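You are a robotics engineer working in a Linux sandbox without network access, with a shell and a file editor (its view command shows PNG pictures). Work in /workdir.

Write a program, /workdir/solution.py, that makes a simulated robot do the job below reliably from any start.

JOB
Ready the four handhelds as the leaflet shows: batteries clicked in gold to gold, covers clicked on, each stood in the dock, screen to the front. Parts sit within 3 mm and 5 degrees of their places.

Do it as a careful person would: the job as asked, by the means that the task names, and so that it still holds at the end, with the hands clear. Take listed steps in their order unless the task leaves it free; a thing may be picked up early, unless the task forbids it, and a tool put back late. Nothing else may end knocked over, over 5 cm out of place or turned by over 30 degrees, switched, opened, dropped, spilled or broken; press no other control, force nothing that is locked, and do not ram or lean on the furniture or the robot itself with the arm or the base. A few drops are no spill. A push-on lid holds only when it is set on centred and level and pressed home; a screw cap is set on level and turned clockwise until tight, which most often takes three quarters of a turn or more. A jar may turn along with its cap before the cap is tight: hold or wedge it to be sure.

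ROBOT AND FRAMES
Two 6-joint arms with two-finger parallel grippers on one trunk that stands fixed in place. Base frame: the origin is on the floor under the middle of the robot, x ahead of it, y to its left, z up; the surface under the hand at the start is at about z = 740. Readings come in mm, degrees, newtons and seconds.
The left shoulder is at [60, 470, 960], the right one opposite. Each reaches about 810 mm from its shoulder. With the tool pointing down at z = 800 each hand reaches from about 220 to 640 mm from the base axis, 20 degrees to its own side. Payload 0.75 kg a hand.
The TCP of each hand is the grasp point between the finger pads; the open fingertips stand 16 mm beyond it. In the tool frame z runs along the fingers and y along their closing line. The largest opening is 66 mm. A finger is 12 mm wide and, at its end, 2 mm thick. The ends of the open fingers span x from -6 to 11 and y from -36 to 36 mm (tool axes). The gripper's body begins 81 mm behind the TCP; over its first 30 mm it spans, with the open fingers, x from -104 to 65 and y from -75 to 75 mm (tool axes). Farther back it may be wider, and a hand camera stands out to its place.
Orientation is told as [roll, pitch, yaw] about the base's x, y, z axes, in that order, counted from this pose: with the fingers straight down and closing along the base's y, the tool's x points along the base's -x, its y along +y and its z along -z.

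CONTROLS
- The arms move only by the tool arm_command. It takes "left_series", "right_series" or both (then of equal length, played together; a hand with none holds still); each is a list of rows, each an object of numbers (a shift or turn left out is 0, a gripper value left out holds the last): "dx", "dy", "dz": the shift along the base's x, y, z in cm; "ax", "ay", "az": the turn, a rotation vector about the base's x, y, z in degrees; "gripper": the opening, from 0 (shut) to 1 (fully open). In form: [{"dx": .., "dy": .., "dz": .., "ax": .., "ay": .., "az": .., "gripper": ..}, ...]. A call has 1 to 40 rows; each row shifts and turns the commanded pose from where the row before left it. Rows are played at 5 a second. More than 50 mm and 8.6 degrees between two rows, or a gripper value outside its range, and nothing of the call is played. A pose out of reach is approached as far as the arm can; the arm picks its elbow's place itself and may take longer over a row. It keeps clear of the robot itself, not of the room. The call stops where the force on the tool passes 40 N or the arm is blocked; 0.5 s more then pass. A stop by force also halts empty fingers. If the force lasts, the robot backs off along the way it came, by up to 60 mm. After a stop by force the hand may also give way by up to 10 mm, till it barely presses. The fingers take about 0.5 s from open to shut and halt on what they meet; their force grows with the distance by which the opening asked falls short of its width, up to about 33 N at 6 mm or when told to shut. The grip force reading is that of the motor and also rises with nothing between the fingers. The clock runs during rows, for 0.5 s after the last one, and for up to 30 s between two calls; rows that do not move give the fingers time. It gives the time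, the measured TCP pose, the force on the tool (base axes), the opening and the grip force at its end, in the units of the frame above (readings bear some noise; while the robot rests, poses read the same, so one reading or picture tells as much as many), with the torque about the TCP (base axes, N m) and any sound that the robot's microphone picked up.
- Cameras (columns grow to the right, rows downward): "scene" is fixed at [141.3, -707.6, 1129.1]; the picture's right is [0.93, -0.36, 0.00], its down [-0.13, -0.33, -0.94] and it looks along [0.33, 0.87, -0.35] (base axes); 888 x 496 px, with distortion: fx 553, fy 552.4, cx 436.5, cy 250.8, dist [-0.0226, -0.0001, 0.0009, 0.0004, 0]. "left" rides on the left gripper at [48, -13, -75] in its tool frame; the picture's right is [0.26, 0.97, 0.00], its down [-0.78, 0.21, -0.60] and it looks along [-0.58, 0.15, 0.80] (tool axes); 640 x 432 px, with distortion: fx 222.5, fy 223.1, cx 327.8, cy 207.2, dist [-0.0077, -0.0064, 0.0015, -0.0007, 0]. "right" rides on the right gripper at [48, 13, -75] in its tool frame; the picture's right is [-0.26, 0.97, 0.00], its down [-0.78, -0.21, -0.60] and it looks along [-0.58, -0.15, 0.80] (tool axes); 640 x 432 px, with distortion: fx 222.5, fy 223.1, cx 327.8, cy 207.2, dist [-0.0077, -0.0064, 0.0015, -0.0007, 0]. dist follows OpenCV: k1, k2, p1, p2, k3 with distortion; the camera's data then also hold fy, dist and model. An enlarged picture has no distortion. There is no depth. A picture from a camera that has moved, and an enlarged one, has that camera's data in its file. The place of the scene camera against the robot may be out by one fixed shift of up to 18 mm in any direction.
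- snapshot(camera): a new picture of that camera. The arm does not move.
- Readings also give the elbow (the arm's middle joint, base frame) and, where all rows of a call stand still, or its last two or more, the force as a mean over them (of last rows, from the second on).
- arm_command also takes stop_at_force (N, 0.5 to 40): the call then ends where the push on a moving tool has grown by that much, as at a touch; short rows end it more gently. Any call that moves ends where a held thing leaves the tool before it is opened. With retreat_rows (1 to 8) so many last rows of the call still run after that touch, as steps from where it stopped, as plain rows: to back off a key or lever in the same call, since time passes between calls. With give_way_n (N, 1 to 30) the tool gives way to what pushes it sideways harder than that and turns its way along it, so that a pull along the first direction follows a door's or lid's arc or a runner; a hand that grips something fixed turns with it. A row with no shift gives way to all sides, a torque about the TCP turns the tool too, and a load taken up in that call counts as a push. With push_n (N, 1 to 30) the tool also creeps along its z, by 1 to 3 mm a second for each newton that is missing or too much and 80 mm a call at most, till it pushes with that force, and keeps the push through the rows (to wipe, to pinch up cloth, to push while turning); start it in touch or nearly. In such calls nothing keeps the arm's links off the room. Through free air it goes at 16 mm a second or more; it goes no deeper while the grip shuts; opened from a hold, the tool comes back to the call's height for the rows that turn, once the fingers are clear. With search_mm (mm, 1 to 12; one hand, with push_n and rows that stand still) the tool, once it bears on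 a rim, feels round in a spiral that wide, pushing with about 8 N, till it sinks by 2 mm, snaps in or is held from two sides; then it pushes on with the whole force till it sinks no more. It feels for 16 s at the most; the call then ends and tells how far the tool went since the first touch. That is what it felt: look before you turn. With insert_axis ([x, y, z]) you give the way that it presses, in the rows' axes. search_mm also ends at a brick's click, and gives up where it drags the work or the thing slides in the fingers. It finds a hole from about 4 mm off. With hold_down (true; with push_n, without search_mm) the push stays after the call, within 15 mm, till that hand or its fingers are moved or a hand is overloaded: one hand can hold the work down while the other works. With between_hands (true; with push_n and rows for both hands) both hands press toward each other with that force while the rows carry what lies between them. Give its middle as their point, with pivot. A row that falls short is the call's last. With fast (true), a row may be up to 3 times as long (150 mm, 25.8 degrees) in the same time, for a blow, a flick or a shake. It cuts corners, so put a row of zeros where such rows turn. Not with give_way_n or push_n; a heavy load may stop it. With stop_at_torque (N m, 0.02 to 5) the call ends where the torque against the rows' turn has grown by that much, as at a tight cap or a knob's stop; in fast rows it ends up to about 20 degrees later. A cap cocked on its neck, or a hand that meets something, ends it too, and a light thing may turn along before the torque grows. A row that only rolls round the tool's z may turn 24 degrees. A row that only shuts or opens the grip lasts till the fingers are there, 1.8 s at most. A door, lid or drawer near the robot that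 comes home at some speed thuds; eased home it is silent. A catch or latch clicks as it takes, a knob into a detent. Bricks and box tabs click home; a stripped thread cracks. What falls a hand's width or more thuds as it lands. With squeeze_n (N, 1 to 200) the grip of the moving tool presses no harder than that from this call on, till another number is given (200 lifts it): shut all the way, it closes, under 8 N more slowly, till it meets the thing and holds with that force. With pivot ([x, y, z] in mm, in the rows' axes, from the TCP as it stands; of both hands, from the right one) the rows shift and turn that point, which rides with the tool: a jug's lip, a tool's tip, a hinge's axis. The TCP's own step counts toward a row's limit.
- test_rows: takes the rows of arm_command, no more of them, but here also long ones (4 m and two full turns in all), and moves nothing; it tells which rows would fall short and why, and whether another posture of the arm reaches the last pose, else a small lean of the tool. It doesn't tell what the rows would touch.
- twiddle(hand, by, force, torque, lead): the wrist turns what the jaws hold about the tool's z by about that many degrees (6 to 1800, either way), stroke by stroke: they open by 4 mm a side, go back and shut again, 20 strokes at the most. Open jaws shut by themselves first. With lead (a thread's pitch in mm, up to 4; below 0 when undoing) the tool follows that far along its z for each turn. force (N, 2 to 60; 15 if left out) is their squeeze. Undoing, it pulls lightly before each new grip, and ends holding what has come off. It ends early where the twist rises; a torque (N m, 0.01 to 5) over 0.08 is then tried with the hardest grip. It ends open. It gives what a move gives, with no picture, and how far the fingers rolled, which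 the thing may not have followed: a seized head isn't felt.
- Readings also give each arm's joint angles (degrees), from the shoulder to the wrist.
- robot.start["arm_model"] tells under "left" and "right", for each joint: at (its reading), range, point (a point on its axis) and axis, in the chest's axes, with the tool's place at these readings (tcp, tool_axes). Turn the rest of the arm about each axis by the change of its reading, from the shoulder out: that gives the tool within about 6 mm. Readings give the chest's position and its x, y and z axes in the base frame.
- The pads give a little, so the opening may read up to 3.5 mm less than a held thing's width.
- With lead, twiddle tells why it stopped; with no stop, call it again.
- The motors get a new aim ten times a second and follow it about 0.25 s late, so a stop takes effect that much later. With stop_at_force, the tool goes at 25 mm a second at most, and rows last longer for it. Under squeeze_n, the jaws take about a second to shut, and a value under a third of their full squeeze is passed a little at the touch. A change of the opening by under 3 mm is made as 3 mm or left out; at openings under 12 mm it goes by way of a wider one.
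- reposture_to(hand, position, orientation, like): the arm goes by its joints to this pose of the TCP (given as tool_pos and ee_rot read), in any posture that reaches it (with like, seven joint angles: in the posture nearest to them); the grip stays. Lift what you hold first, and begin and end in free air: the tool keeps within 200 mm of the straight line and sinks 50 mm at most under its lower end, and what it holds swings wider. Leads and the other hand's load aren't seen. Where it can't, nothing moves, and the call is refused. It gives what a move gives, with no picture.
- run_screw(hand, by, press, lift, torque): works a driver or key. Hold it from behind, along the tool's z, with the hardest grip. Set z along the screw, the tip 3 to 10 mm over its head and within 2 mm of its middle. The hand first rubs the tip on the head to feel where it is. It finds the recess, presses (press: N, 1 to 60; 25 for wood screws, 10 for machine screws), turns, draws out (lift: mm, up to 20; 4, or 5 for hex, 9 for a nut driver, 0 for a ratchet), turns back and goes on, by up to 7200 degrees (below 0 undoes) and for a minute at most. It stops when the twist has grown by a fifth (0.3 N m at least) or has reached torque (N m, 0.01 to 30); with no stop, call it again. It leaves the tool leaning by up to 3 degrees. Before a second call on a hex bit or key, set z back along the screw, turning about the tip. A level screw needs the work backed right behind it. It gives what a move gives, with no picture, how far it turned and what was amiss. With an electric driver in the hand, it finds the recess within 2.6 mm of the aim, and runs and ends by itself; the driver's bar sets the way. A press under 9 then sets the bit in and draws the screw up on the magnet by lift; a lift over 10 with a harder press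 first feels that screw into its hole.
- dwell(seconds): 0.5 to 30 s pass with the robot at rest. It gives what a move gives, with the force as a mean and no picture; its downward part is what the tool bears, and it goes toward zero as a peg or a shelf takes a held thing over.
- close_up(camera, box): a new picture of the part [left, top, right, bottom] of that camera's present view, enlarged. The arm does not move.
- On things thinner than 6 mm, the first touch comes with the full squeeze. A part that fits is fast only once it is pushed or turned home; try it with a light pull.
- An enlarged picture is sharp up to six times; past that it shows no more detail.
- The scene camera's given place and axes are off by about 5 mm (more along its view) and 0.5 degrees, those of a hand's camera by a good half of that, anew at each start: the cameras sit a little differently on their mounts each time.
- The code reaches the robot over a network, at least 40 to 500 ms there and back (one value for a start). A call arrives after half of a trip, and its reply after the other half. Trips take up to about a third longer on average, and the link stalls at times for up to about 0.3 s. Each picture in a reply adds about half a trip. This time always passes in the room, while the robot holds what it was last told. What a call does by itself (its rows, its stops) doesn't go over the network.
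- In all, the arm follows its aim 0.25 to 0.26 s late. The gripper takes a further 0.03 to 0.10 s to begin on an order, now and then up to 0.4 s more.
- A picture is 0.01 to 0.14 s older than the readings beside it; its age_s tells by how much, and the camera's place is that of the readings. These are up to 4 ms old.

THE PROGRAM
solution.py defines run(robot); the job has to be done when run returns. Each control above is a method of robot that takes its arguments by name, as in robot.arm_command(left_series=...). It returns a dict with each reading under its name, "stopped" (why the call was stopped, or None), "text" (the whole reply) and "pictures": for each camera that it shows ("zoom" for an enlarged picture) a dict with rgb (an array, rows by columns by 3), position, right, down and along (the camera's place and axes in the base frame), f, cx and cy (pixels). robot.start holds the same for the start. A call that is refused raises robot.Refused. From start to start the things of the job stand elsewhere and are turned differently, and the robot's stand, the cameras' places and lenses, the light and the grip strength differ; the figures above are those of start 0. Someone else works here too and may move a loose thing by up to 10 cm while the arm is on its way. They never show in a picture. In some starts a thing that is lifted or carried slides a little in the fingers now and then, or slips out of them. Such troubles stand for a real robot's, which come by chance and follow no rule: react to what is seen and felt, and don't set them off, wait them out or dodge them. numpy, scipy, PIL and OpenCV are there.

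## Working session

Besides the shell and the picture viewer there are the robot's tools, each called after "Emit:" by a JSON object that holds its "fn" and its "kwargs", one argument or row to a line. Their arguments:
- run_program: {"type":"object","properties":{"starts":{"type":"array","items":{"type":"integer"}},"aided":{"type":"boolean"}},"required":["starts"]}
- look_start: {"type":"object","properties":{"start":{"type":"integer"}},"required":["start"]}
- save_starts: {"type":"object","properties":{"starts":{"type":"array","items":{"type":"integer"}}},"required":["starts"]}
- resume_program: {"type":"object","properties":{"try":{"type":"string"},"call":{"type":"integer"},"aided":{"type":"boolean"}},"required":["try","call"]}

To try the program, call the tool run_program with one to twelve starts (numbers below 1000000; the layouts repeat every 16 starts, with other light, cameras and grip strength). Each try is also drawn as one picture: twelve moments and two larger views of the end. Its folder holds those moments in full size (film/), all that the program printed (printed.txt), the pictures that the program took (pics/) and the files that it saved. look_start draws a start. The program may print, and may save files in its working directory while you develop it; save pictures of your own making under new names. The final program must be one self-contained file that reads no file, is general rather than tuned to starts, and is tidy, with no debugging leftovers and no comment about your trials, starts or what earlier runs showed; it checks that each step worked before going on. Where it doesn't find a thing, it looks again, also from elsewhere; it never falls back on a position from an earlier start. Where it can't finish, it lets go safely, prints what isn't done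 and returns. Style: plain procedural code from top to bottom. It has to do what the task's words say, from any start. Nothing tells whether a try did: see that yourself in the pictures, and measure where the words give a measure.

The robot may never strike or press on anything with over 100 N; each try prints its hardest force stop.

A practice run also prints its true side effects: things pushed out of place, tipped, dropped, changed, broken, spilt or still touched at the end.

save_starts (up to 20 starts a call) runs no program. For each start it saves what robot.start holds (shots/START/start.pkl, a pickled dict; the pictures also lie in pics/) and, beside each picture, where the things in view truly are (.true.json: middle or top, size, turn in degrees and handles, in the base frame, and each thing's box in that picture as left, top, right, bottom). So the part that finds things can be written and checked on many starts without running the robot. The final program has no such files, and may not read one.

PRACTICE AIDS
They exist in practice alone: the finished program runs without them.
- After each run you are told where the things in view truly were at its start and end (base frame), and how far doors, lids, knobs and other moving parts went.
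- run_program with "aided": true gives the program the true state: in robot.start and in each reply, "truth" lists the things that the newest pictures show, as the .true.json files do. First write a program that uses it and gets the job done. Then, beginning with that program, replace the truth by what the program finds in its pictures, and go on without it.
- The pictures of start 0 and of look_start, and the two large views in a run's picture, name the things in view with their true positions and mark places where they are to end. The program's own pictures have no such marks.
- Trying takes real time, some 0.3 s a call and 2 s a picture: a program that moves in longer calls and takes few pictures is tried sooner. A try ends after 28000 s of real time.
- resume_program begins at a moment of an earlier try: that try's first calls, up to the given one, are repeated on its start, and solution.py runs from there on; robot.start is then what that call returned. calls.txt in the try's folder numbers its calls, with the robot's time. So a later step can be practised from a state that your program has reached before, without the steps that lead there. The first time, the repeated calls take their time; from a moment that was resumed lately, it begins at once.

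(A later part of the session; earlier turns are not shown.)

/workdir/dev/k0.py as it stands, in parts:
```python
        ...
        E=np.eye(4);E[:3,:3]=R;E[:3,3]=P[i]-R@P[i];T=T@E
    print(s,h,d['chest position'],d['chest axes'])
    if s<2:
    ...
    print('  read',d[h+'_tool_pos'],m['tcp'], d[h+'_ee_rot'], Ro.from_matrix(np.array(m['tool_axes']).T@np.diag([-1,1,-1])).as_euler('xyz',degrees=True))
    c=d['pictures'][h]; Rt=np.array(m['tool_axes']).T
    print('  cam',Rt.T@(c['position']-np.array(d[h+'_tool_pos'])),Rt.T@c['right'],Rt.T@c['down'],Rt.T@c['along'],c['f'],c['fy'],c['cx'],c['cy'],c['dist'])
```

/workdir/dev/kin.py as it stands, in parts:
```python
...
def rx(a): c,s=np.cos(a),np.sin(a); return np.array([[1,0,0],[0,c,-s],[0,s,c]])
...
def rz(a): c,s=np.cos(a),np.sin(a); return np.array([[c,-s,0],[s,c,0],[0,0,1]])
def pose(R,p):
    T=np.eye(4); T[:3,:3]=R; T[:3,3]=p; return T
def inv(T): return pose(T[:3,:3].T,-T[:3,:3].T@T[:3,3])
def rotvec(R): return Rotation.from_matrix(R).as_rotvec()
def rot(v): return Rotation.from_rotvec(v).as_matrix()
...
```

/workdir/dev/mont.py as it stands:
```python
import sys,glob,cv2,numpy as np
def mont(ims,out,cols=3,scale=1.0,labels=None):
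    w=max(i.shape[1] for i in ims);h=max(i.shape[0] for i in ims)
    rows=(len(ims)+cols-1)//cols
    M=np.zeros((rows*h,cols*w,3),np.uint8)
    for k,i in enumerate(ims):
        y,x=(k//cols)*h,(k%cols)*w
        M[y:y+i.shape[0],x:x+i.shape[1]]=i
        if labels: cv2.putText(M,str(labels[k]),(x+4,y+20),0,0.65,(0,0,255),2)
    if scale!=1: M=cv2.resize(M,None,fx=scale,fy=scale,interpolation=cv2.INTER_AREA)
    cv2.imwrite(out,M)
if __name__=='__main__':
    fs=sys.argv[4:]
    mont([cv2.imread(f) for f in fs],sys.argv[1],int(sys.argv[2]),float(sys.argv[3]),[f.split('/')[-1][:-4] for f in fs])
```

View /tmp/m.png

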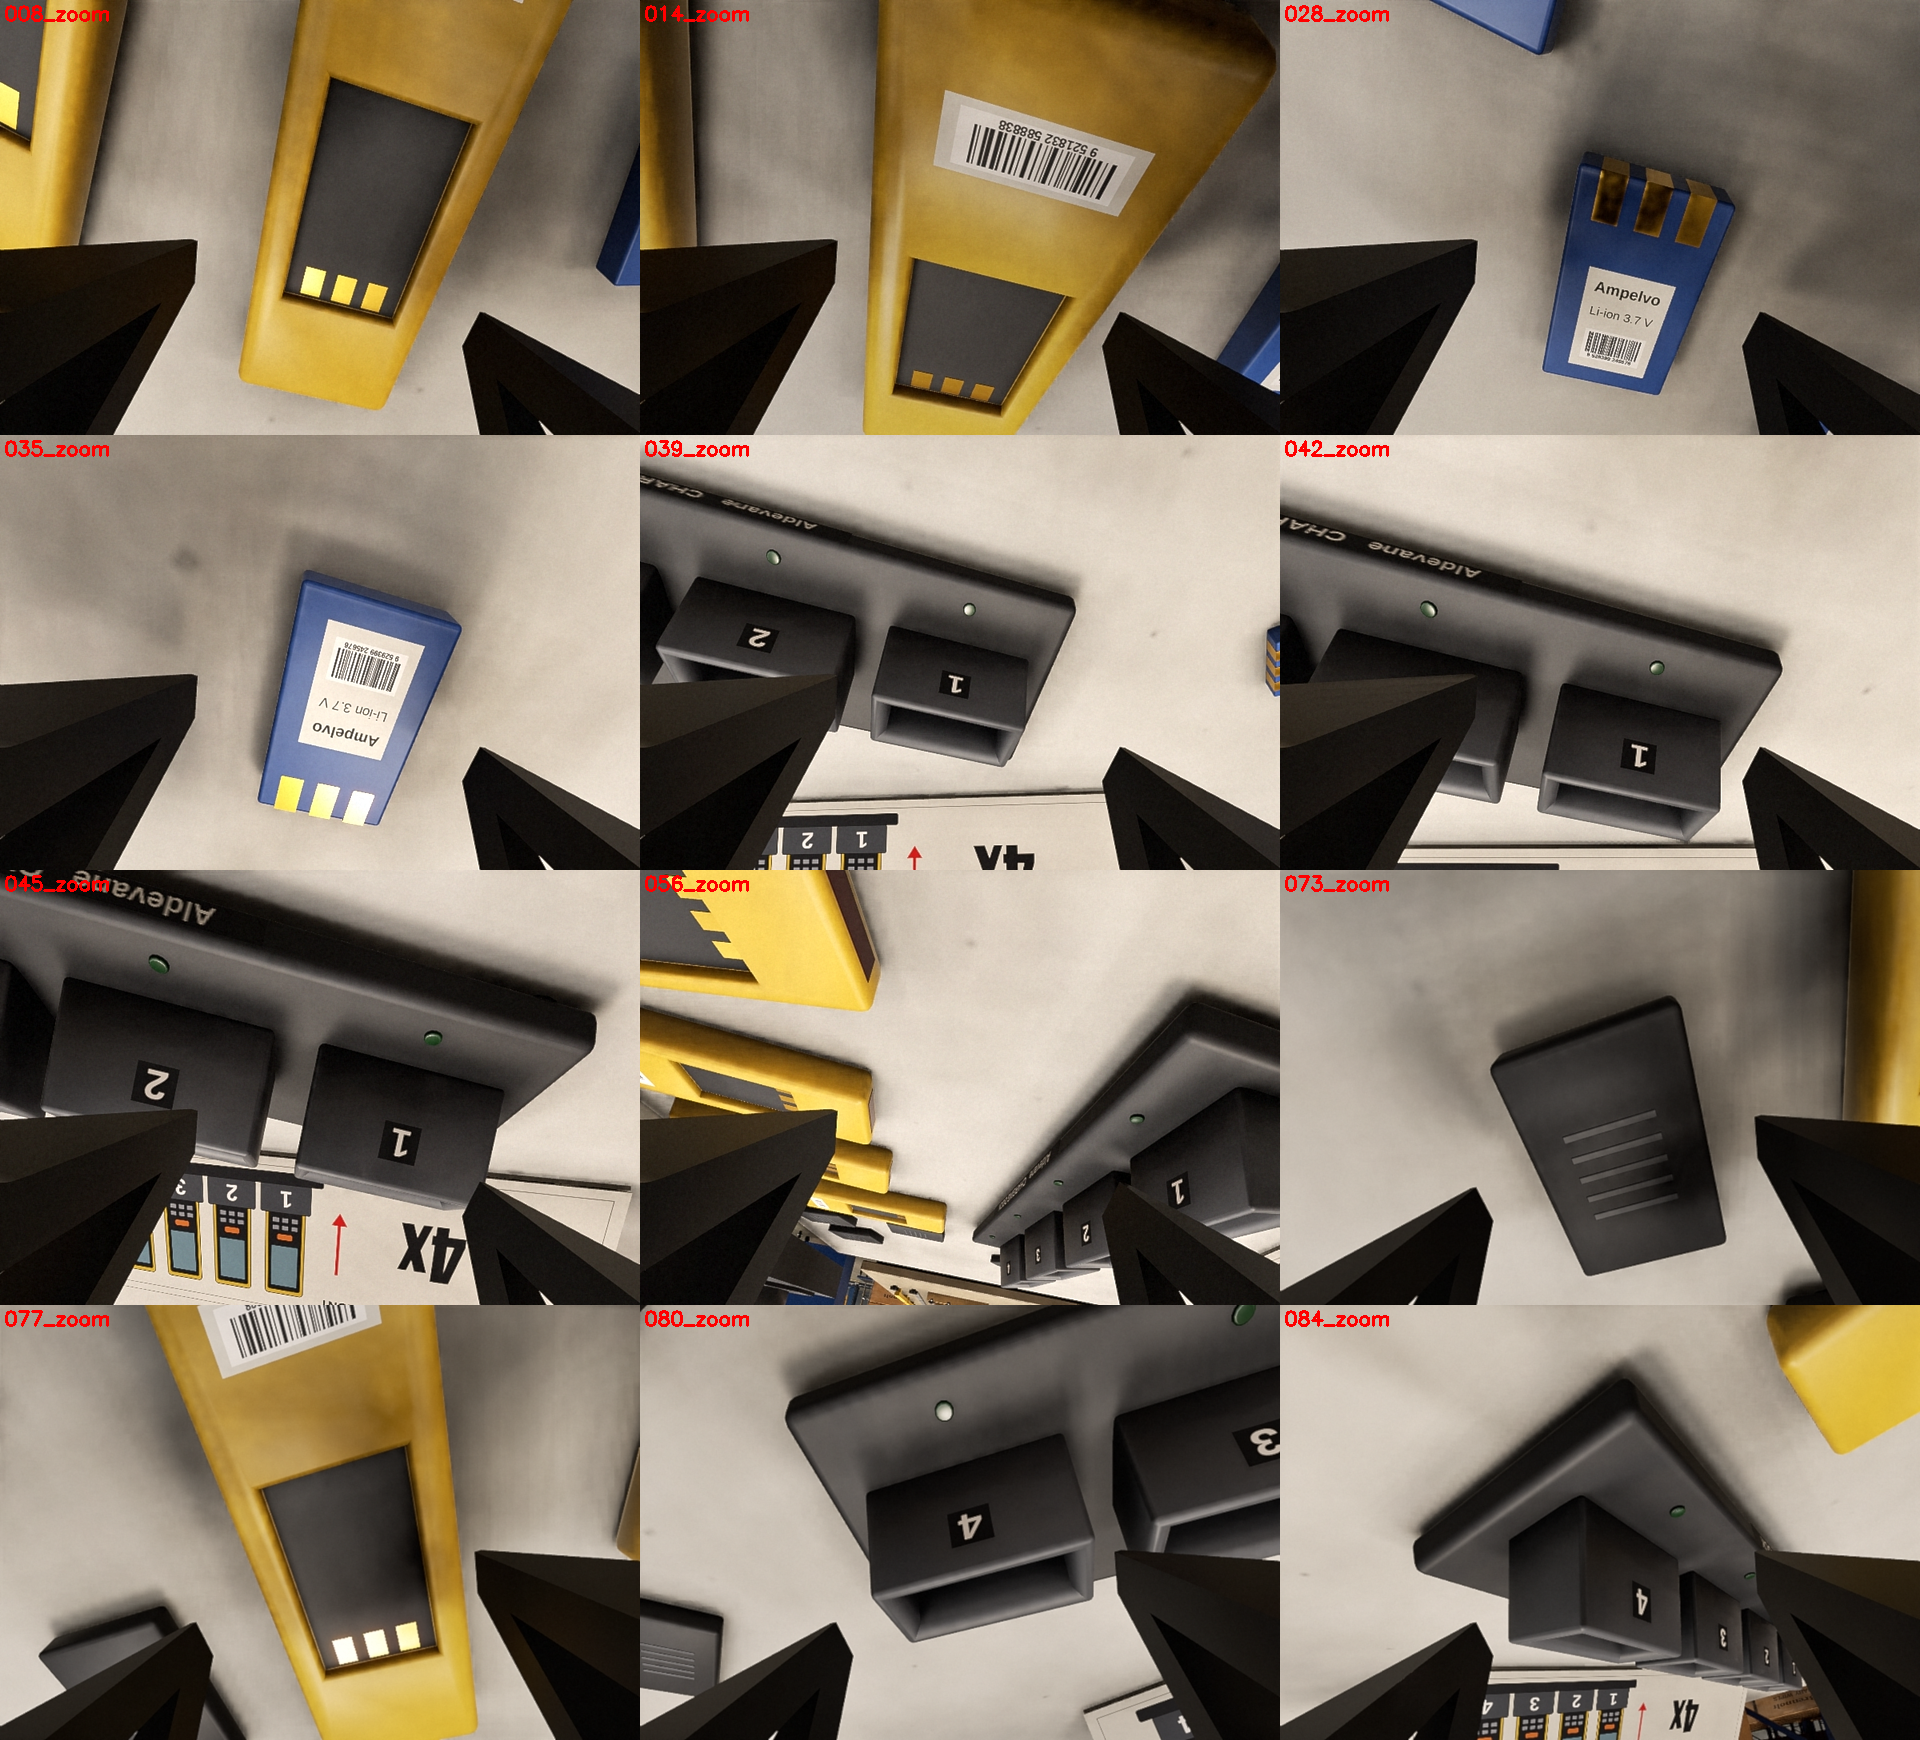

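```bash
cd /workdir; cat > solution.py <<'E'
import sys,pickle; sys.path.insert(0,'/workdir/dev')
from kin import *
def run(robot):
    log=[]
    c=robot.start['pictures']['scene']
    def px(p):
        d=np.array(p)-c['position']; z=d@c['along']
        return c['cx']+c['f']*(d@c['right'])/z, c['cy']+c['f']*(d@c['down'])/z, c['f']/z
    def zoom(p,size,tag):
        u,v,k=px(p); w=max(size*k/2,30); h=w*0.56
        try: r=robot.close_up(camera='scene',box=[int(max(0,u-w)),int(max(0,v-h)),int(min(887,u+w)),int(min(495,v+h))])
        except robot.Refused as e: print(e); return
        log.append(dict(tag=tag,pic=r['pictures']['zoom'],truth=robot.start['truth']))
    robot.reposture_to(hand='left',position=[200,700,1000],orientation=[0,0,60])
    robot.reposture_to(hand='right',position=[200,-700,1000],orientation=[0,0,-60])
    T=robot.start['truth']
    for n in ('handheld','battery','battery cover'):
        for t in [t for t in T if t['name']==n][:2]: zoom(t['centre'],200 if n=='handheld' else 130,t)
    t=[t for t in T if t['name']=='charging dock'][0]
    a=np.radians(t['yaw']); u=np.array([np.cos(a),np.sin(a),0])
    zoom(t['centre'],420,t)
    for k in (-130,0,130): zoom(t['centre']+k*u,200,t)
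    robot.reposture_to(hand='left',position=[380,60,900],orientation=[0,0,0])
    zoom([380,60,990],450,'hand')
    robot.reposture_to(hand='left',position=[380,60,900],orientation=[0,0,-90])
    zoom([380,60,990],450,'hand')
    pickle.dump(log,open('log.pkl','wb'))
E
```

```text
(no output)
```

Emit:
{"fn": "run_program", "kwargs": {
  "starts": [8,1,7,4],
  "aided": true
}}

```text
start 8: the program ran to its end; ended at 13 s after 16 calls; force stops 0; side effects: none; picture: runs/005_start8/film.png
truly, at the start (base frame, mm): charging dock middle [475.0, -6.0, 771.0], turned -95.0 degrees; handheld middle [299.0, 232.0, 750.0], turned -97.0 degrees; handheld middle [272.0, 91.0, 750.0], turned -70.0 degrees; handheld middle [312.0, -35.0, 750.0], turned -88.0 degrees; handheld middle [264.0, -143.0, 750.0], turned -87.0 degrees; battery middle [316.0, 324.0, 747.0], turned -142.0 degrees; battery cover middle [242.0, -241.0, 746.0], turned -91.0 degrees; battery middle [205.0, 376.0, 747.0], turned 37.0 degrees; battery cover middle [265.0, -356.0, 746.0], turned -100.0 degrees; battery middle [516.0, 252.0, 747.0], turned -174.0 degrees; battery cover middle [416.0, -252.0, 746.0], turned -101.0 degrees; battery middle [409.0, 533.0, 747.0], turned 56.0 degrees; battery cover middle [391.0, -364.0, 746.0], turned -114.0 degrees; leaflet middle [704.0, 92.0, 873.0], turned -84.0 degrees
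truly, at the end (base frame, mm): charging dock middle [475.0, -6.0, 771.0], turned -95.0 degrees; handheld middle [299.0, 232.0, 750.0], turned -97.0 degrees; handheld middle [272.0, 91.0, 750.0], turned -70.0 degrees; handheld middle [312.0, -35.0, 750.0], turned -88.0 degrees; handheld middle [264.0, -143.0, 750.0], turned -87.0 degrees; battery middle [316.0, 324.0, 747.0], turned -142.0 degrees; battery cover middle [242.0, -241.0, 746.0], turned -91.0 degrees; battery middle [205.0, 376.0, 747.0], turned 37.0 degrees; battery cover middle [265.0, -356.0, 746.0], turned -100.0 degrees; battery middle [516.0, 252.0, 747.0], turned -174.0 degrees; battery cover middle [416.0, -252.0, 746.0], turned -101.0 degrees; battery middle [409.0, 533.0, 747.0], turned 56.0 degrees; battery cover middle [391.0, -364.0, 746.0], turned -114.0 degrees; leaflet middle [704.0, 92.0, 873.0], turned -84.0 degrees

start 1: the program ran to its end; ended at 13 s after 16 calls; force stops 0; side effects: none; picture: runs/005_start1/film.png
truly, at the start (base frame, mm): charging dock middle [492.0, -13.0, 771.0], turned -98.0 degrees; handheld middle [283.0, 168.0, 750.0], turned -82.0 degrees; handheld middle [268.0, 69.0, 750.0], turned -97.0 degrees; handheld middle [267.0, -26.0, 750.0], turned -99.0 degrees; handheld middle [310.0, -139.0, 750.0], turned -91.0 degrees; battery middle [468.0, 310.0, 747.0], turned -147.0 degrees; battery cover middle [229.0, -252.0, 746.0], turned -73.0 degrees; battery middle [244.0, 254.0, 747.0], turned 115.0 degrees; battery cover middle [252.0, -338.0, 746.0], turned -74.0 degrees; battery middle [284.0, 331.0, 747.0], turned 124.0 degrees; battery cover middle [348.0, -226.0, 746.0], turned -89.0 degrees; battery middle [274.0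, 429.0, 747.0], turned -49.0 degrees; battery cover middle [487.0, -328.0, 746.0], turned 40.0 degrees; leaflet middle [731.0, 87.0, 873.0], turned -78.0 degrees
truly, at the end (base frame, mm): charging dock middle [492.0, -13.0, 771.0], turned -98.0 degrees; handheld middle [283.0, 168.0, 750.0], turned -82.0 degrees; handheld middle [268.0, 69.0, 750.0], turned -97.0 degrees; handheld middle [267.0, -26.0, 750.0], turned -99.0 degrees; handheld middle [310.0, -139.0, 750.0], turned -91.0 degrees; battery middle [468.0, 310.0, 747.0], turned -147.0 degrees; battery cover middle [229.0, -252.0, 746.0], turned -73.0 degrees; battery middle [244.0, 254.0, 747.0], turned 115.0 degrees; battery cover middle [252.0, -338.0, 746.0], turned -74.0 degrees; battery middle [284.0, 331.0, 747.0], turned 124.0 degrees; battery cover middle [348.0, -226.0, 746.0], turned -89.0 degrees; battery middle [274.0, 429.0, 747.0], turned -49.0 degrees; battery cover middle [487.0, -328.0, 746.0], turned 40.0 degrees; leaflet middle [731.0, 87.0, 873.0], turned -78.0 degrees

start 7: the program ran to its end; ended at 12 s after 16 calls; force stops 0; side effects: none; picture: runs/005_start7/film.png
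truly, at the start (base frame, mm): charging dock middle [536.0, 6.0, 771.0], turned -103.0 degrees; handheld middle [299.0, 143.0, 750.0], turned -85.0 degrees; handheld middle [325.0, 11.0, 750.0], turned -95.0 degrees; handheld middle [317.0, -70.0, 750.0], turned -90.0 degrees; handheld middle [328.0, -156.0, 750.0], turned -96.0 degrees; battery middle [526.0, 388.0, 747.0], turned -149.0 degrees; battery cover middle [300.0, -296.0, 746.0], turned -99.0 degrees; battery middle [299.0, 361.0, 747.0], turned 27.0 degrees; battery cover middle [316.0, -422.0, 746.0], turned -63.0 degrees; battery middle [438.0, 264.0, 747.0], turned 129.0 degrees; battery cover middle [560.0, -255.0, 746.0], turned -96.0 degrees; battery middle [322.0, 213.0, 747.0], turned 83.0 degrees; battery cover middle [555.0, -391.0, 746.0], turned -91.0 degrees
truly, at the end (base frame, mm): charging dock middle [536.0, 6.0, 771.0], turned -103.0 degrees; handheld middle [299.0, 143.0, 750.0], turned -85.0 degrees; handheld middle [325.0, 11.0, 750.0], turned -95.0 degrees; handheld middle [317.0, -70.0, 750.0], turned -90.0 degrees; handheld middle [328.0, -156.0, 750.0], turned -96.0 degrees; battery middle [526.0, 388.0, 747.0], turned -149.0 degrees; battery cover middle [300.0, -296.0, 746.0], turned -99.0 degrees; battery middle [299.0, 361.0, 747.0], turned 27.0 degrees; battery cover middle [316.0, -422.0, 746.0], turned -63.0 degrees; battery middle [438.0, 264.0, 747.0], turned 129.0 degrees; battery middle [322.0, 213.0, 747.0], turned 83.0 degrees; battery cover middle [555.0, -391.0, 746.0], turned -91.0 degrees; leaflet middle [805.0, -62.0, 873.0], turned -92.0 degrees

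start 4: the program ran to its end; ended at 15 s after 16 calls; force stops 0; side effects: none; picture: runs/005_start4/film.png
truly, at the start (base frame, mm): charging dock middle [507.0, 63.0, 771.0], turned -77.0 degrees; handheld middle [291.0, 213.0, 750.0], turned -91.0 degrees; handheld middle [277.0, 121.0, 750.0], turned -83.0 degrees; handheld middle [291.0, 37.0, 750.0], turned -88.0 degrees; handheld middle [281.0, -106.0, 750.0], turned -86.0 degrees; battery middle [285.0, 326.0, 747.0], turned -128.0 degrees; battery cover middle [273.0, -211.0, 746.0], turned -87.0 degrees; battery middle [463.0, 433.0, 747.0], turned -112.0 degrees; battery cover middle [397.0, -365.0, 746.0], turned -116.0 degrees; battery middle [512.0, 310.0, 747.0], turned 67.0 degrees; battery cover middle [414.0, -188.0, 746.0], turned -113.0 degrees; battery middle [244.0, 508.0, 747.0], turned 144.0 degrees; battery cover middle [389.0, -285.0, 746.0], turned -90.0 degrees; leaflet middle [764.0, 101.0, 873.0], turned -87.0 degrees
truly, at the end (base frame, mm): charging dock middle [507.0, 63.0, 771.0], turned -77.0 degrees; handheld middle [291.0, 213.0, 750.0], turned -91.0 degrees; handheld middle [277.0, 121.0, 750.0], turned -83.0 degrees; handheld middle [291.0, 37.0, 750.0], turned -88.0 degrees; handheld middle [281.0, -106.0, 750.0], turned -86.0 degrees; battery middle [285.0, 326.0, 747.0], turned -128.0 degrees; battery cover middle [273.0, -211.0, 746.0], turned -87.0 degrees; battery middle [463.0, 433.0, 747.0], turned -112.0 degrees; battery cover middle [397.0, -365.0, 746.0], turned -116.0 degrees; battery middle [512.0, 310.0, 747.0], turned 67.0 degrees; battery cover middle [414.0, -188.0, 746.0], turned -113.0 degrees; battery middle [244.0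, 508.0, 747.0], turned 144.0 degrees; battery cover middle [389.0, -285.0, 746.0], turned -90.0 degrees; leaflet middle [764.0, 101.0, 873.0], turned -87.0 degrees
```

```bash
cd /workdir; ls runs; d=$(ls -d runs/*_start8); python3 dev/mont.py /tmp/m.png 2 1 $(ls $d/pics/*zoom.png | sed -n '1p;3p;5p;7p;8p;11p'); d=$(ls -d runs/*_start1|tail -1);python3 dev/mont.py /tmp/m2.png 2 1 $(ls $d/pics/*zoom.png | sed -n '1p;5p;7p;10p;11p;12p')
```

```text
002_start0
003_start1
004_start1
005_start1
005_start4
005_start7
005_start8
```

View /tmp/m.png

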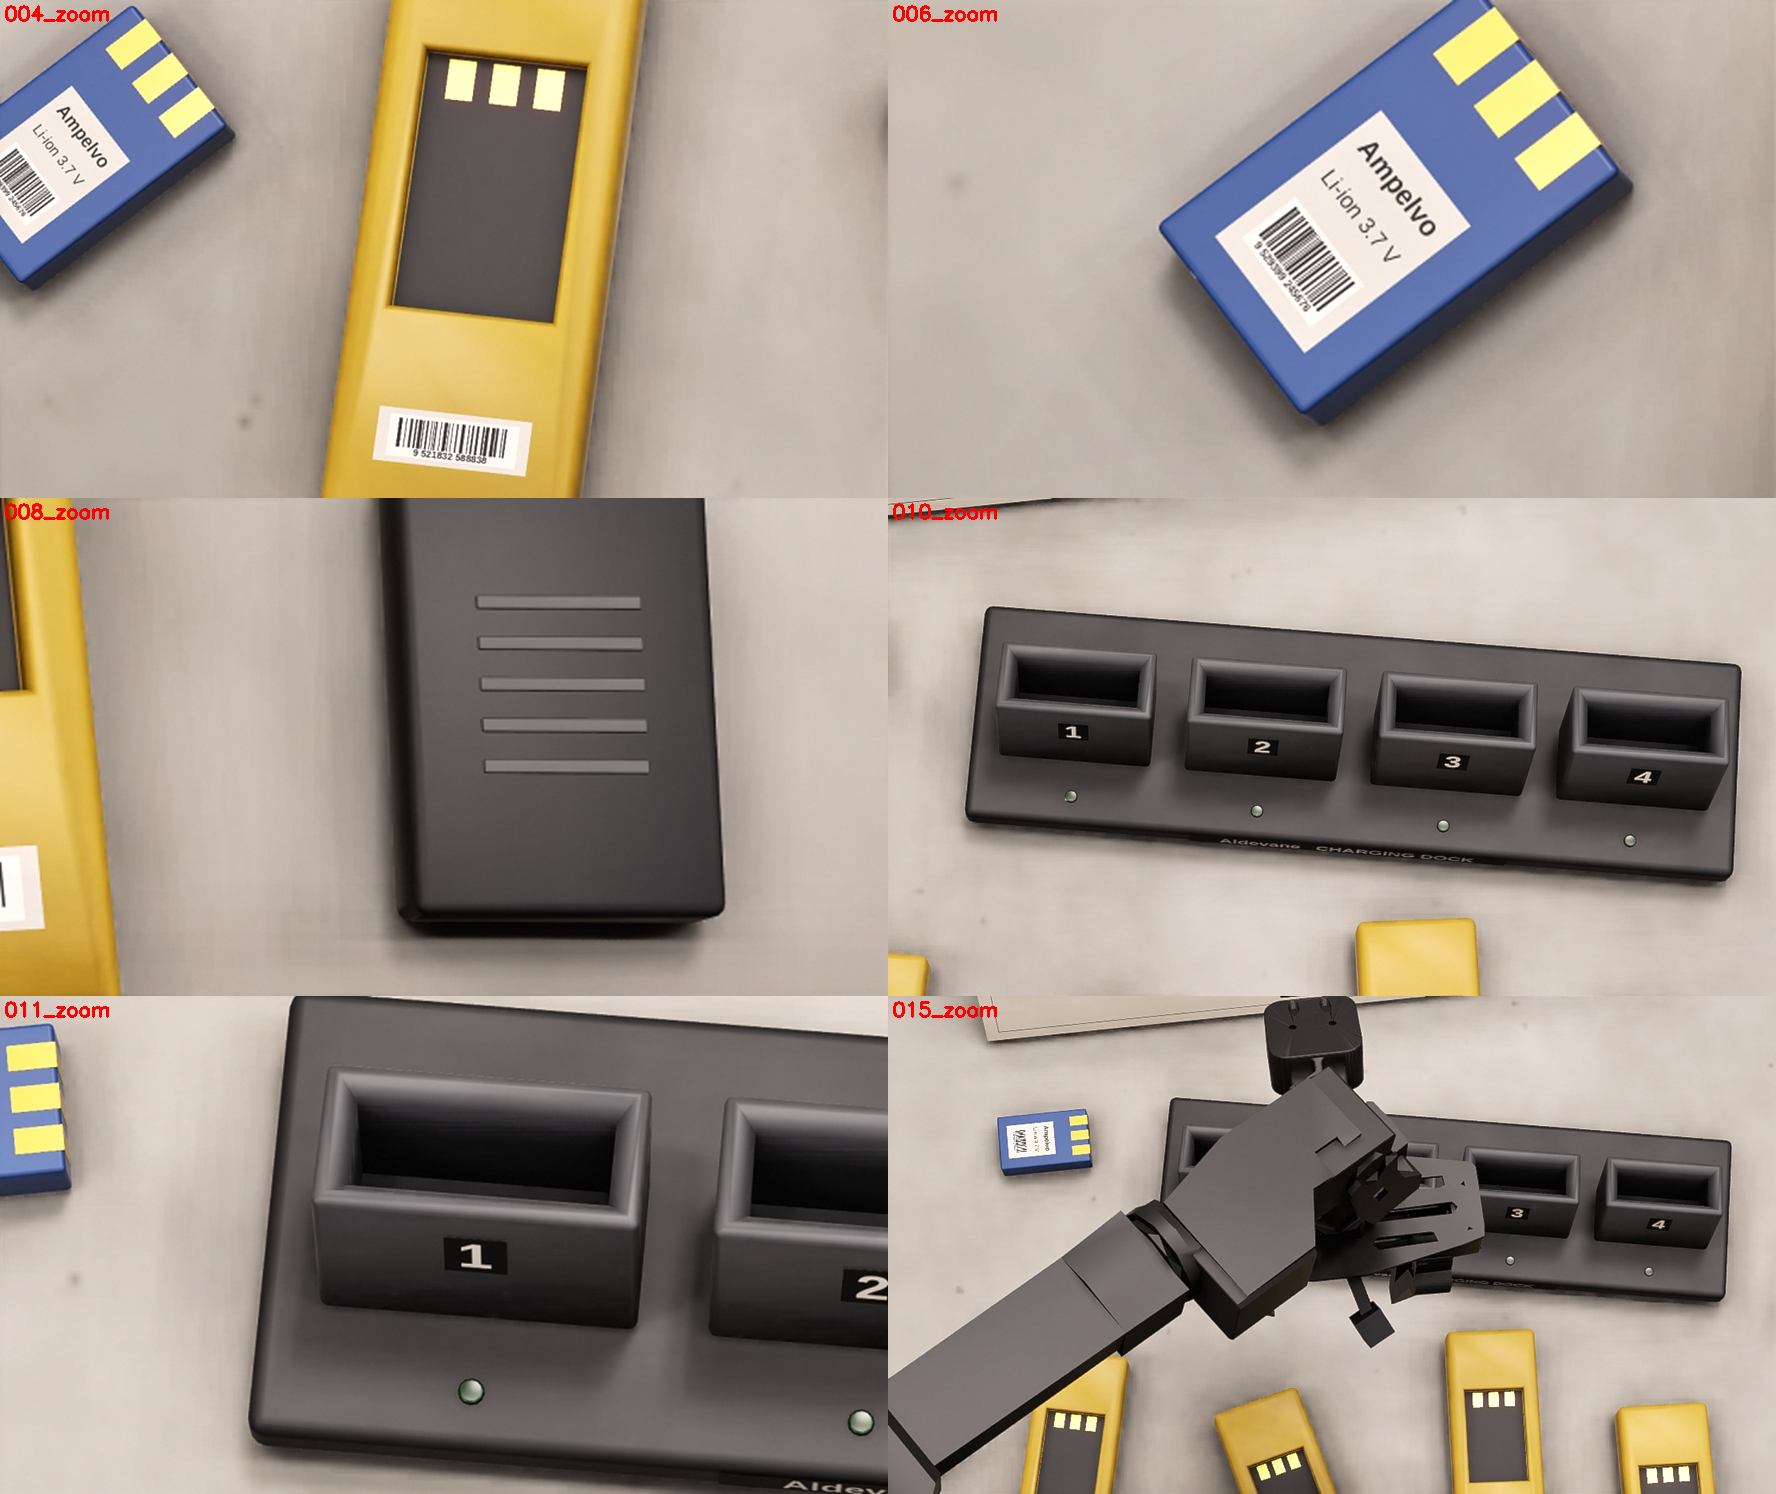

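View /tmp/m2.png

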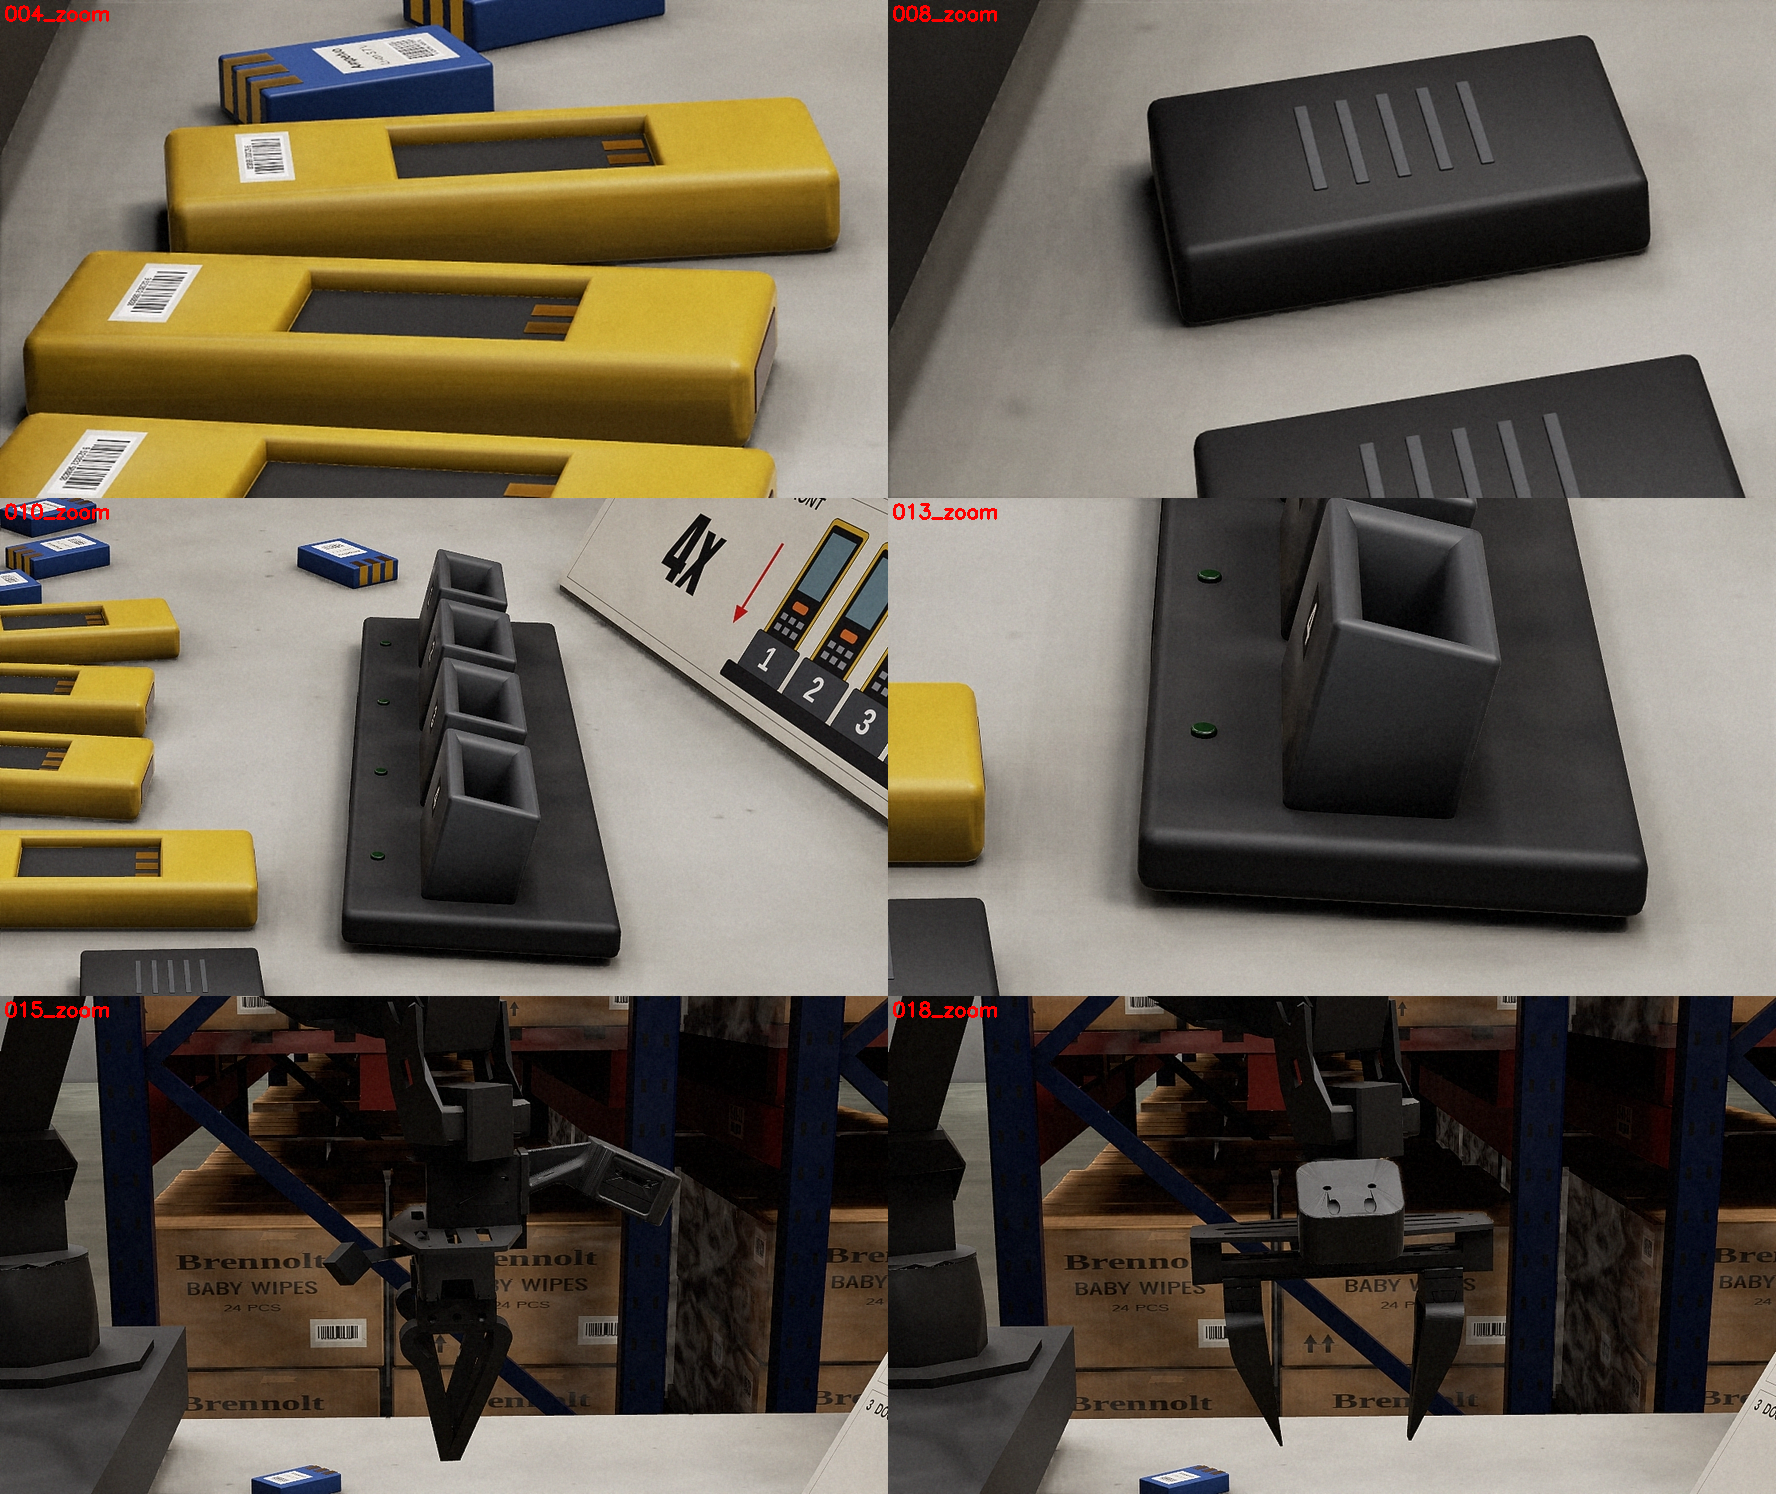

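```bash
cd /workdir; cat > dev/vis0.py <<'E'
import numpy as np, cv2
from kin import *
CH={'yellow':0,'blue':1,'light':2}
def make_view(pic):
    rgb=pic['rgb']; f=pic['f']
    if 'dist' in pic:
        K=np.array([[f,0,pic['cx']],[0,pic['fy'],pic['cy']],[0,0,1]]); K2=K.copy(); K2[1,1]=f
        rgb=cv2.undistort(rgb,K,np.array(pic['dist'],float),None,K2)
    a=cv2.GaussianBlur(rgb.astype(np.float32),(0,0),0.8)
    s=a.sum(2)+30
    ch=np.dstack([3*((a[...,0]+a[...,1])/2-a[...,2])/s, 3*(a[...,2]-(a[...,0]+a[...,1])/2)/s, np.log(s)])
    M=np.array([pic['right'],pic['down'],pic['along']]).T
    U,_,V=np.linalg.svd(M)
    return dict(rgb=rgb,ch=ch,f=f,c=np.array([pic['cx'],pic['cy']]),cam=pose(U@V,pic['position']),free=np.ones(rgb.shape[:2],bool))
def proj(v,X): return X[...,:2]/np.maximum(X[...,2:],1e-3)*v['f']+v['c']
def xf(T,P): return np.asarray(P)@T[:3,:3].T+T[:3,3]
def box_edges(T,size,r,ch,sign,skip=()):
    """silhouette edges of a rounded box"""
    E=[]; h=np.array(size)/2-r; I=np.eye(3)
    for k in range(3):
        i,j=(k+1)%3,(k+2)%3
        for si in (-1,1):
            for sj in (-1,1):
                n1,n2=si*I[i],sj*I[j]
                if any(np.allclose(n,s) for n in (n1,n2) for s in skip): continue
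                m=n1*h[i]+n2*h[j]
                E.append((xf(T,m-I[k]*h[k]),xf(T,m+I[k]*h[k]),r,T[:3,:3]@n1,T[:3,:3]@n2,1,CH[ch],sign))
    return E
def mark_edges(T,cx,cy,w,l,z,ch,sign,sides=(0,1,2,3)):
    """edges of a rectangle on the face z of frame T (face looks along +z)"""
    E=[]
    for k,(a,b,o) in enumerate([((1,-1),(1,1),(1,0)),((-1,-1),(-1,1),(-1,0)),((-1,1),(1,1),(0,1)),((-1,-1),(1,-1),(0,-1))]):
        if k in sides:
            E.append((xf(T,[cx+a[0]*w/2,cy+a[1]*l/2,z]),xf(T,[cx+b[0]*w/2,cy+b[1]*l/2,z]),0.0,T[:3,2],T[:3,:3]@[o[0],o[1],0],0,CH[ch],sign))
    return E
def pack(E,step=3.0,counts=None):
    X,Tn,ids,cn=[],[],[],[]
    for k,e in enumerate(E):
        L=np.linalg.norm(e[1]-e[0]); n=counts[k] if counts else max(2,int(L/step)); cn.append(n)
        u=(np.arange(n)+0.75)/(n+0.5)
        X.append(e[0]+u[:,None]*(e[1]-e[0])); ids+= [k]*n
    ids=np.array(ids); col=lambda i:np.array([e[i] for e in E])[ids]
    t=col(1)-col(0); t/=np.linalg.norm(t,axis=1)[:,None]
    return dict(X=np.vstack(X),t=t,r=col(2),n1=col(3),n2=col(4),sil=col(5)==1,ch=col(6),sign=col(7),id=ids,counts=cn)
def hidden(C,X,boxes):
    out=np.zeros(len(X),bool)
    for T,size in boxes:
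        Ti=inv(T); a=xf(Ti,C); d=xf(Ti,X)-a; d[np.abs(d)<1e-9]=1e-9; h=np.array(size)/2
        t0=(-h-a)/d; t1=(h-a)/d
        lo=np.minimum(t0,t1).max(1); hi=np.maximum(t0,t1).min(1)
        out|=(lo<hi)&(lo<1)&(hi>0)
    return out
def contour(v,m,T):
    R=T[:3,:3]; X=xf(T,m['X']); t=m['t']@R.T; n1=m['n1']@R.T; n2=m['n2']@R.T
    d=X/np.linalg.norm(X,axis=1)[:,None]
    a,b=(n1*d).sum(1),(n2*d).sum(1)
    vis=np.where(m['sil'],a*b<0,a<-0.12)&(X[:,2]>15)
    n=np.cross(t,d); n/=np.linalg.norm(n,axis=1)[:,None]+1e-9
    n*=np.sign((n*np.where(m['sil'][:,None],n1+n2,n2)).sum(1))[:,None]
    P=X+n*m['r'][:,None]; uv=proj(v,P)
    g=n[:,:2]/(np.linalg.norm(n[:,:2],axis=1)[:,None]+1e-9)
    H,W=v['free'].shape
    vis&=(uv[:,0]>3)&(uv[:,0]<W-4)&(uv[:,1]>3)&(uv[:,1]<H-4)
    vis&=v['free'][np.clip(uv[:,1],0,H-1).astype(int),np.clip(uv[:,0],0,W-1).astype(int)]
    if m.get('boxes'): vis&=~hidden(inv(T)[:3,3],xf(inv(T),P),m['boxes'])
    return vis,uv,g,n
def search(v,m,T,R,thr=0.03):
    vis,uv,g,n=contour(v,m,T); i=np.nonzero(vis)[0]
    if len(i)==0: return i,np.zeros((0,2)),np.zeros((0,3)),0
    s=np.arange(-R-2,R+3,dtype=np.float32); prof=0
    for o in (-1.5,0,1.5):
        p=(uv[i]+o*g[i][:,::-1]*[1,-1])[:,None]+s[None,:,None]*g[i][:,None]
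        prof=prof+cv2.remap(v['ch'],p.astype(np.float32),None,cv2.INTER_LINEAR,borderMode=cv2.BORDER_REPLICATE)/3
    prof=prof[np.arange(len(i)),:,m['ch'][i]]*m['sign'][i][:,None]
    G=(prof[:,:-2]-prof[:,2:])/2; s=s[1:-1]
    c=G[:,1:-1]; peak=(c>=G[:,:-2])&(c>G[:,2:])&(c>thr)
    sc=np.where(peak,np.sqrt(np.maximum(c,0))*np.exp(-0.5*(s[1:-1]/R)**2),0)
    k=sc.argmax(1); j=np.arange(len(i)); ok=sc[j,k]>0
    a,b,cc=G[j,k],G[j,k+1],G[j,k+2]
    off=s[1:-1][k]+0.5*(a-cc)/np.minimum(a-2*b+cc,-1e-9)
    return i[ok],(uv[i]+off[:,None]*g[i])[ok],n[i][ok],len(i)
def resid(v,m,T,i,uv,n0):
    X=xf(T,m['X'][i]); t=m['t'][i]@T[:3,:3].T
    ray=np.c_[(uv-v['c'])/v['f'],np.ones(len(i))]
    n=np.cross(t,ray); n/=np.linalg.norm(n,axis=1)[:,None]; n*=np.sign((n*n0).sum(1))[:,None]
    k=v['f']/X[:,2]/np.linalg.norm(n[:,:2],axis=1)
    return ((n*X).sum(1)+m['r'][i])*k, n*k[:,None], X
def fit(v,m,T0,ranges=(24,16,10,6,4,3),sp=15,sr=4):
    T=T0.copy(); W0=np.diag(1/np.r_[[sp]*3,[np.radians(sr)]*3]**2)
    for R in ranges:
        i,uv,n0,nv=search(v,m,T,R)
        if len(i)<8: return T,0,0,9
        for it in range(4):
            e,n,X=resid(v,m,T,i,uv,n0)
            J=np.c_[n,np.cross(X-T[:3,3],n)]
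            sg=max(0.6,R/(3+2*it)); w=1/(1+(e/sg)**2)/sg**2/4
            d0=np.r_[T[:3,3]-T0[:3,3],rotvec(T[:3,:3]@T0[:3,:3].T)]
            d=-np.linalg.solve(J.T@(J*w[:,None])+W0,J.T@(w*e)+W0@d0)
            T=pose(rot(d[3:])@T[:3,:3],T[:3,3]+d[:3])
    e=resid(v,m,T,i,uv,n0)[0]
    return T,(np.abs(e)<1.5).sum(),nv,np.median(np.abs(e))
def draw(im,v,m,T,col=(0,255,0),R=0):
    vis,uv,g,n=contour(v,m,T)
    for p in uv[vis]: cv2.circle(im,tuple(np.round(p*16).astype(int)),14,col,-1,cv2.LINE_AA,4)
    return im
I4=np.eye(4)
def at(x,y,z,R=np.eye(3)): return pose(R,[x,y,z])
PAR={'battery':dict(r=1.2,lw=22,ll=31,ly=-7,cw=6,cl=10,cp=10,w=36,l=58,h=14),
     'handheld':dict(r=3,bw=37,bl=59,by=6,bd=6,lw=34,ll=12,ly=-52,cw=6,cl=9,cp=10,cy=29,w=56,l=148,h=20),
     'battery cover':dict(r=2,sw=24,sl=1.6,sp=6,sz=0.3,w=45,l=67,h=12.5),
     'charging dock':dict(r=4,w=364,l=106,h=14,z0=2,pitch=86,tilt=12,cw=70,cd=35,cr=1.5,ty=10,tz=60,nw=14,nh=14,nz=-18)}
def model(name,p):
    if name=='battery':
        E=box_edges(I4,(p['w'],p['l'],p['h']),p['r'],'blue',1)+mark_edges(I4,0,p['ly'],p['lw'],p['ll'],p['h']/2+.1,'blue',-1)
        for k in (-1,0,1): E+=mark_edges(I4,k*p['cp'],p['l']/2-p['cl']/2,p['cw'],p['cl'],p['h']/2+.2,'blue',-1,(0,1,3))
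        return E,[]
    if name=='handheld':
        z=p['h']/2
        E=box_edges(I4,(p['w'],p['l'],p['h']),p['r'],'yellow',1)+mark_edges(I4,0,p['ly'],p['lw'],p['ll'],z+.1,'yellow',-1)
        E+=mark_edges(I4,0,p['by'],p['bw'],p['bl'],z-p['bd'],'yellow',-1)+mark_edges(I4,0,p['by'],p['bw']+.6,p['bl']+.6,z,'yellow',-1)[:0]
        for k in (-1,0,1): E+=mark_edges(I4,k*p['cp'],p['cy'],p['cw'],p['cl'],z-p['bd']+.3,'light',1)
        B=[(at(s*(p['bw']/2+4.2),0,z-2),(8,100,4)) for s in (-1,1)]+[(at(0,p['by']+s*(p['bl']/2+4.2),z-2),(50,8,4)) for s in (-1,1)]
        return E,B
    if name=='battery cover':
        E=box_edges(I4,(p['w'],p['l'],p['h']),p['r'],'light',-1)
        for k in range(-2,3): E+=mark_edges(I4,0,k*p['sp'],p['sw'],p['sl'],p['h']/2+p['sz'],'light',1)
        return E,[]
    if name=='charging dock':
        Tb=at(0,0,p['z0']+p['h']/2); E=box_edges(Tb,(p['w'],p['l'],p['h']),p['r'],'light',-1); B=[]
        for k in range(4):
            C=at((k-1.5)*p['pitch'],p['ty'],p['tz'],rx(-np.radians(p['tilt'])))
            Tc=C@at(0,0,-21)
            E+=box_edges(Tc,(p['cw'],p['cd'],42),p['cr'],'light',-1,skip=[(0,0,-1)])
            B.append((Tc,(p['cw']-2.5,p['cd']-2.5,39.5)))
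            E+=mark_edges(C@at(0,-p['cd']/2-.1,p['nz'],rx(np.pi/2)),0,0,p['nw'],p['nh'],0,'light',-1)
        return E,B
def build(name,p,counts=None):
    E,B=model(name,p); m=pack(E,3.0 if name!='charging dock' else 4.0,counts); m['boxes']=B; return m
def truth_pose(t):
    c=np.array(t['centre'],float)
    if t['name']=='charging dock': c[2]=740
    if t['name']=='battery cover': c[2]=746.3
    return pose(rz(np.radians(t['yaw'])),c)
E
cat > dev/t1.py <<'E'
import sys,pickle; sys.path.insert(0,'/workdir/dev')
from vis0 import *; from mont import mont
np.set_printoptions(precision=2,suppress=True,linewidth=200)
ims=[]
for s in (8,1,7,4):
  for e in pickle.load(open(f'runs/005_start{s}/log.pkl','rb')):
    if e['tag']=='hand': continue
    v=make_view(e['pic']); t=e['tag']; m=build(t['name'],PAR[t['name']])
    T0=inv(v['cam'])@truth_pose(t); k=v['f']/T0[2,3]
    # coarse search over image shifts
    best=None
    for dx in np.arange(-24,25,4.):
      for dy in np.arange(-24,25,4.):
        T=at(dx,dy,0)@T0; i,uv,n0,nv=search(v,m,T,int(2.5*k)+2,0.08)
        if best is None or len(i)>best[0]: best=(len(i),T)
    T,n,nv,md=fit(v,m,best[1],ranges=[int(x*k)+2 for x in (4,3,2,1.5,1)],sr=0.5,sp=8)
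    print(s,t['name'],n,nv,round(md,2),T[:3,3]-T0[:3,3])
    ims.append((s,t['name'],draw(v['rgb'][...,::-1].copy(),v,m,T),v,T))
pickle.dump([(a[1],a[3],a[4]) for a in ims],open('/tmp/scenefits.pkl','wb'))
mont([ims[k][2] for k in (0,2,4,7,10,19)],'/tmp/m.png',2)
E
python3 dev/t1.py
```

```text
8 handheld 101 167 1.16 [10.18 -8.17 -2.1 ]
8 handheld 162 191 0.32 [11.19 -8.01 -3.87]
8 battery 69 119 0.96 [ 9.83 -7.46 -8.05]
8 battery 65 118 0.79 [10.3  -7.05 -5.97]
8 battery cover 145 155 0.42 [12.72 -9.45 -8.71]
8 battery cover 142 155 0.37 [ 11.87  -9.89 -11.5 ]
8 charging dock 233 454 0.1 [ 10.76  -8.91 -13.96]
8 charging dock 84 171 0.17 [ 10.69  -8.81 -13.15]
8 charging dock 84 208 0.49 [  8.3  -12.5    4.16]
8 charging dock 87 184 0.24 [ 11.77  -9.2  -12.07]
1 handheld 99 173 0.64 [ 10.47 -15.85  -1.96]
1 handheld 113 172 0.62 [ 11.19 -15.11   4.51]
1 battery 98 122 0.46 [ 13.6  -17.61   0.5 ]
1 battery 64 122 0.59 [ 12.03 -15.06   0.47]
1 battery cover 141 172 0.37 [  9.35 -12.56  -6.76]
1 battery cover 135 172 0.39 [  9.11 -12.38  -7.7 ]
1 charging dock 231 365 0.27 [ 10.01 -17.85 -10.31]
1 charging dock 121 223 0.29 [ 10.04 -18.51  -9.8 ]
1 charging dock 153 239 0.07 [  9.99 -18.25  -9.96]
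1 charging dock 121 184 0.21 [  8.93 -16.12 -16.92]
7 handheld 110 178 0.67 [-5.64 -7.51 -7.71]
7 handheld 113 175 0.77 [-5.23 -7.7  -7.61]
7 battery 98 122 0.7 [ -7.18  -6.5  -11.51]
7 battery 62 122 1.38 [-6.6  -4.59 -3.97]
7 battery cover 149 172 0.43 [ -6.23  -8.73 -11.32]
7 battery cover 157 172 0.36 [ -6.59  -9.1  -13.02]
7 charging dock 68 329 0.62 [ -4.18  -6.24 -16.84]
7 charging dock 36 160 0.48 [ -4.22  -6.76 -11.16]
7 charging dock 24 186 0.42 [ 7.79 -9.84 -0.99]
7 charging dock 31 172 0.68 [ 10.06 -10.51   1.18]
4 handheld 126 178 0.62 [ 5.81 -7.98  0.04]
4 handheld 117 184 0.64 [ 6.92 -8.31  3.74]
4 battery 79 122 0.86 [ 5.83 -6.06  4.88]
4 battery 85 122 0.67 [ 3.98 -6.37  3.82]
4 battery cover 141 172 0.54 [ 8.29 -8.55 -3.25]
4 battery cover 66 172 0.59 [14.49 -8.17 -1.32]
4 charging dock 224 407 0.36 [ 7.58 -8.72 -8.2 ]
4 charging dock 136 242 0.46 [ 5.47 -7.56  2.4 ]
4 charging dock 143 303 0.38 [  6.12 -10.48   7.52]
4 charging dock 83 262 1.73 [ 6.43 -9.59 -7.07]
```

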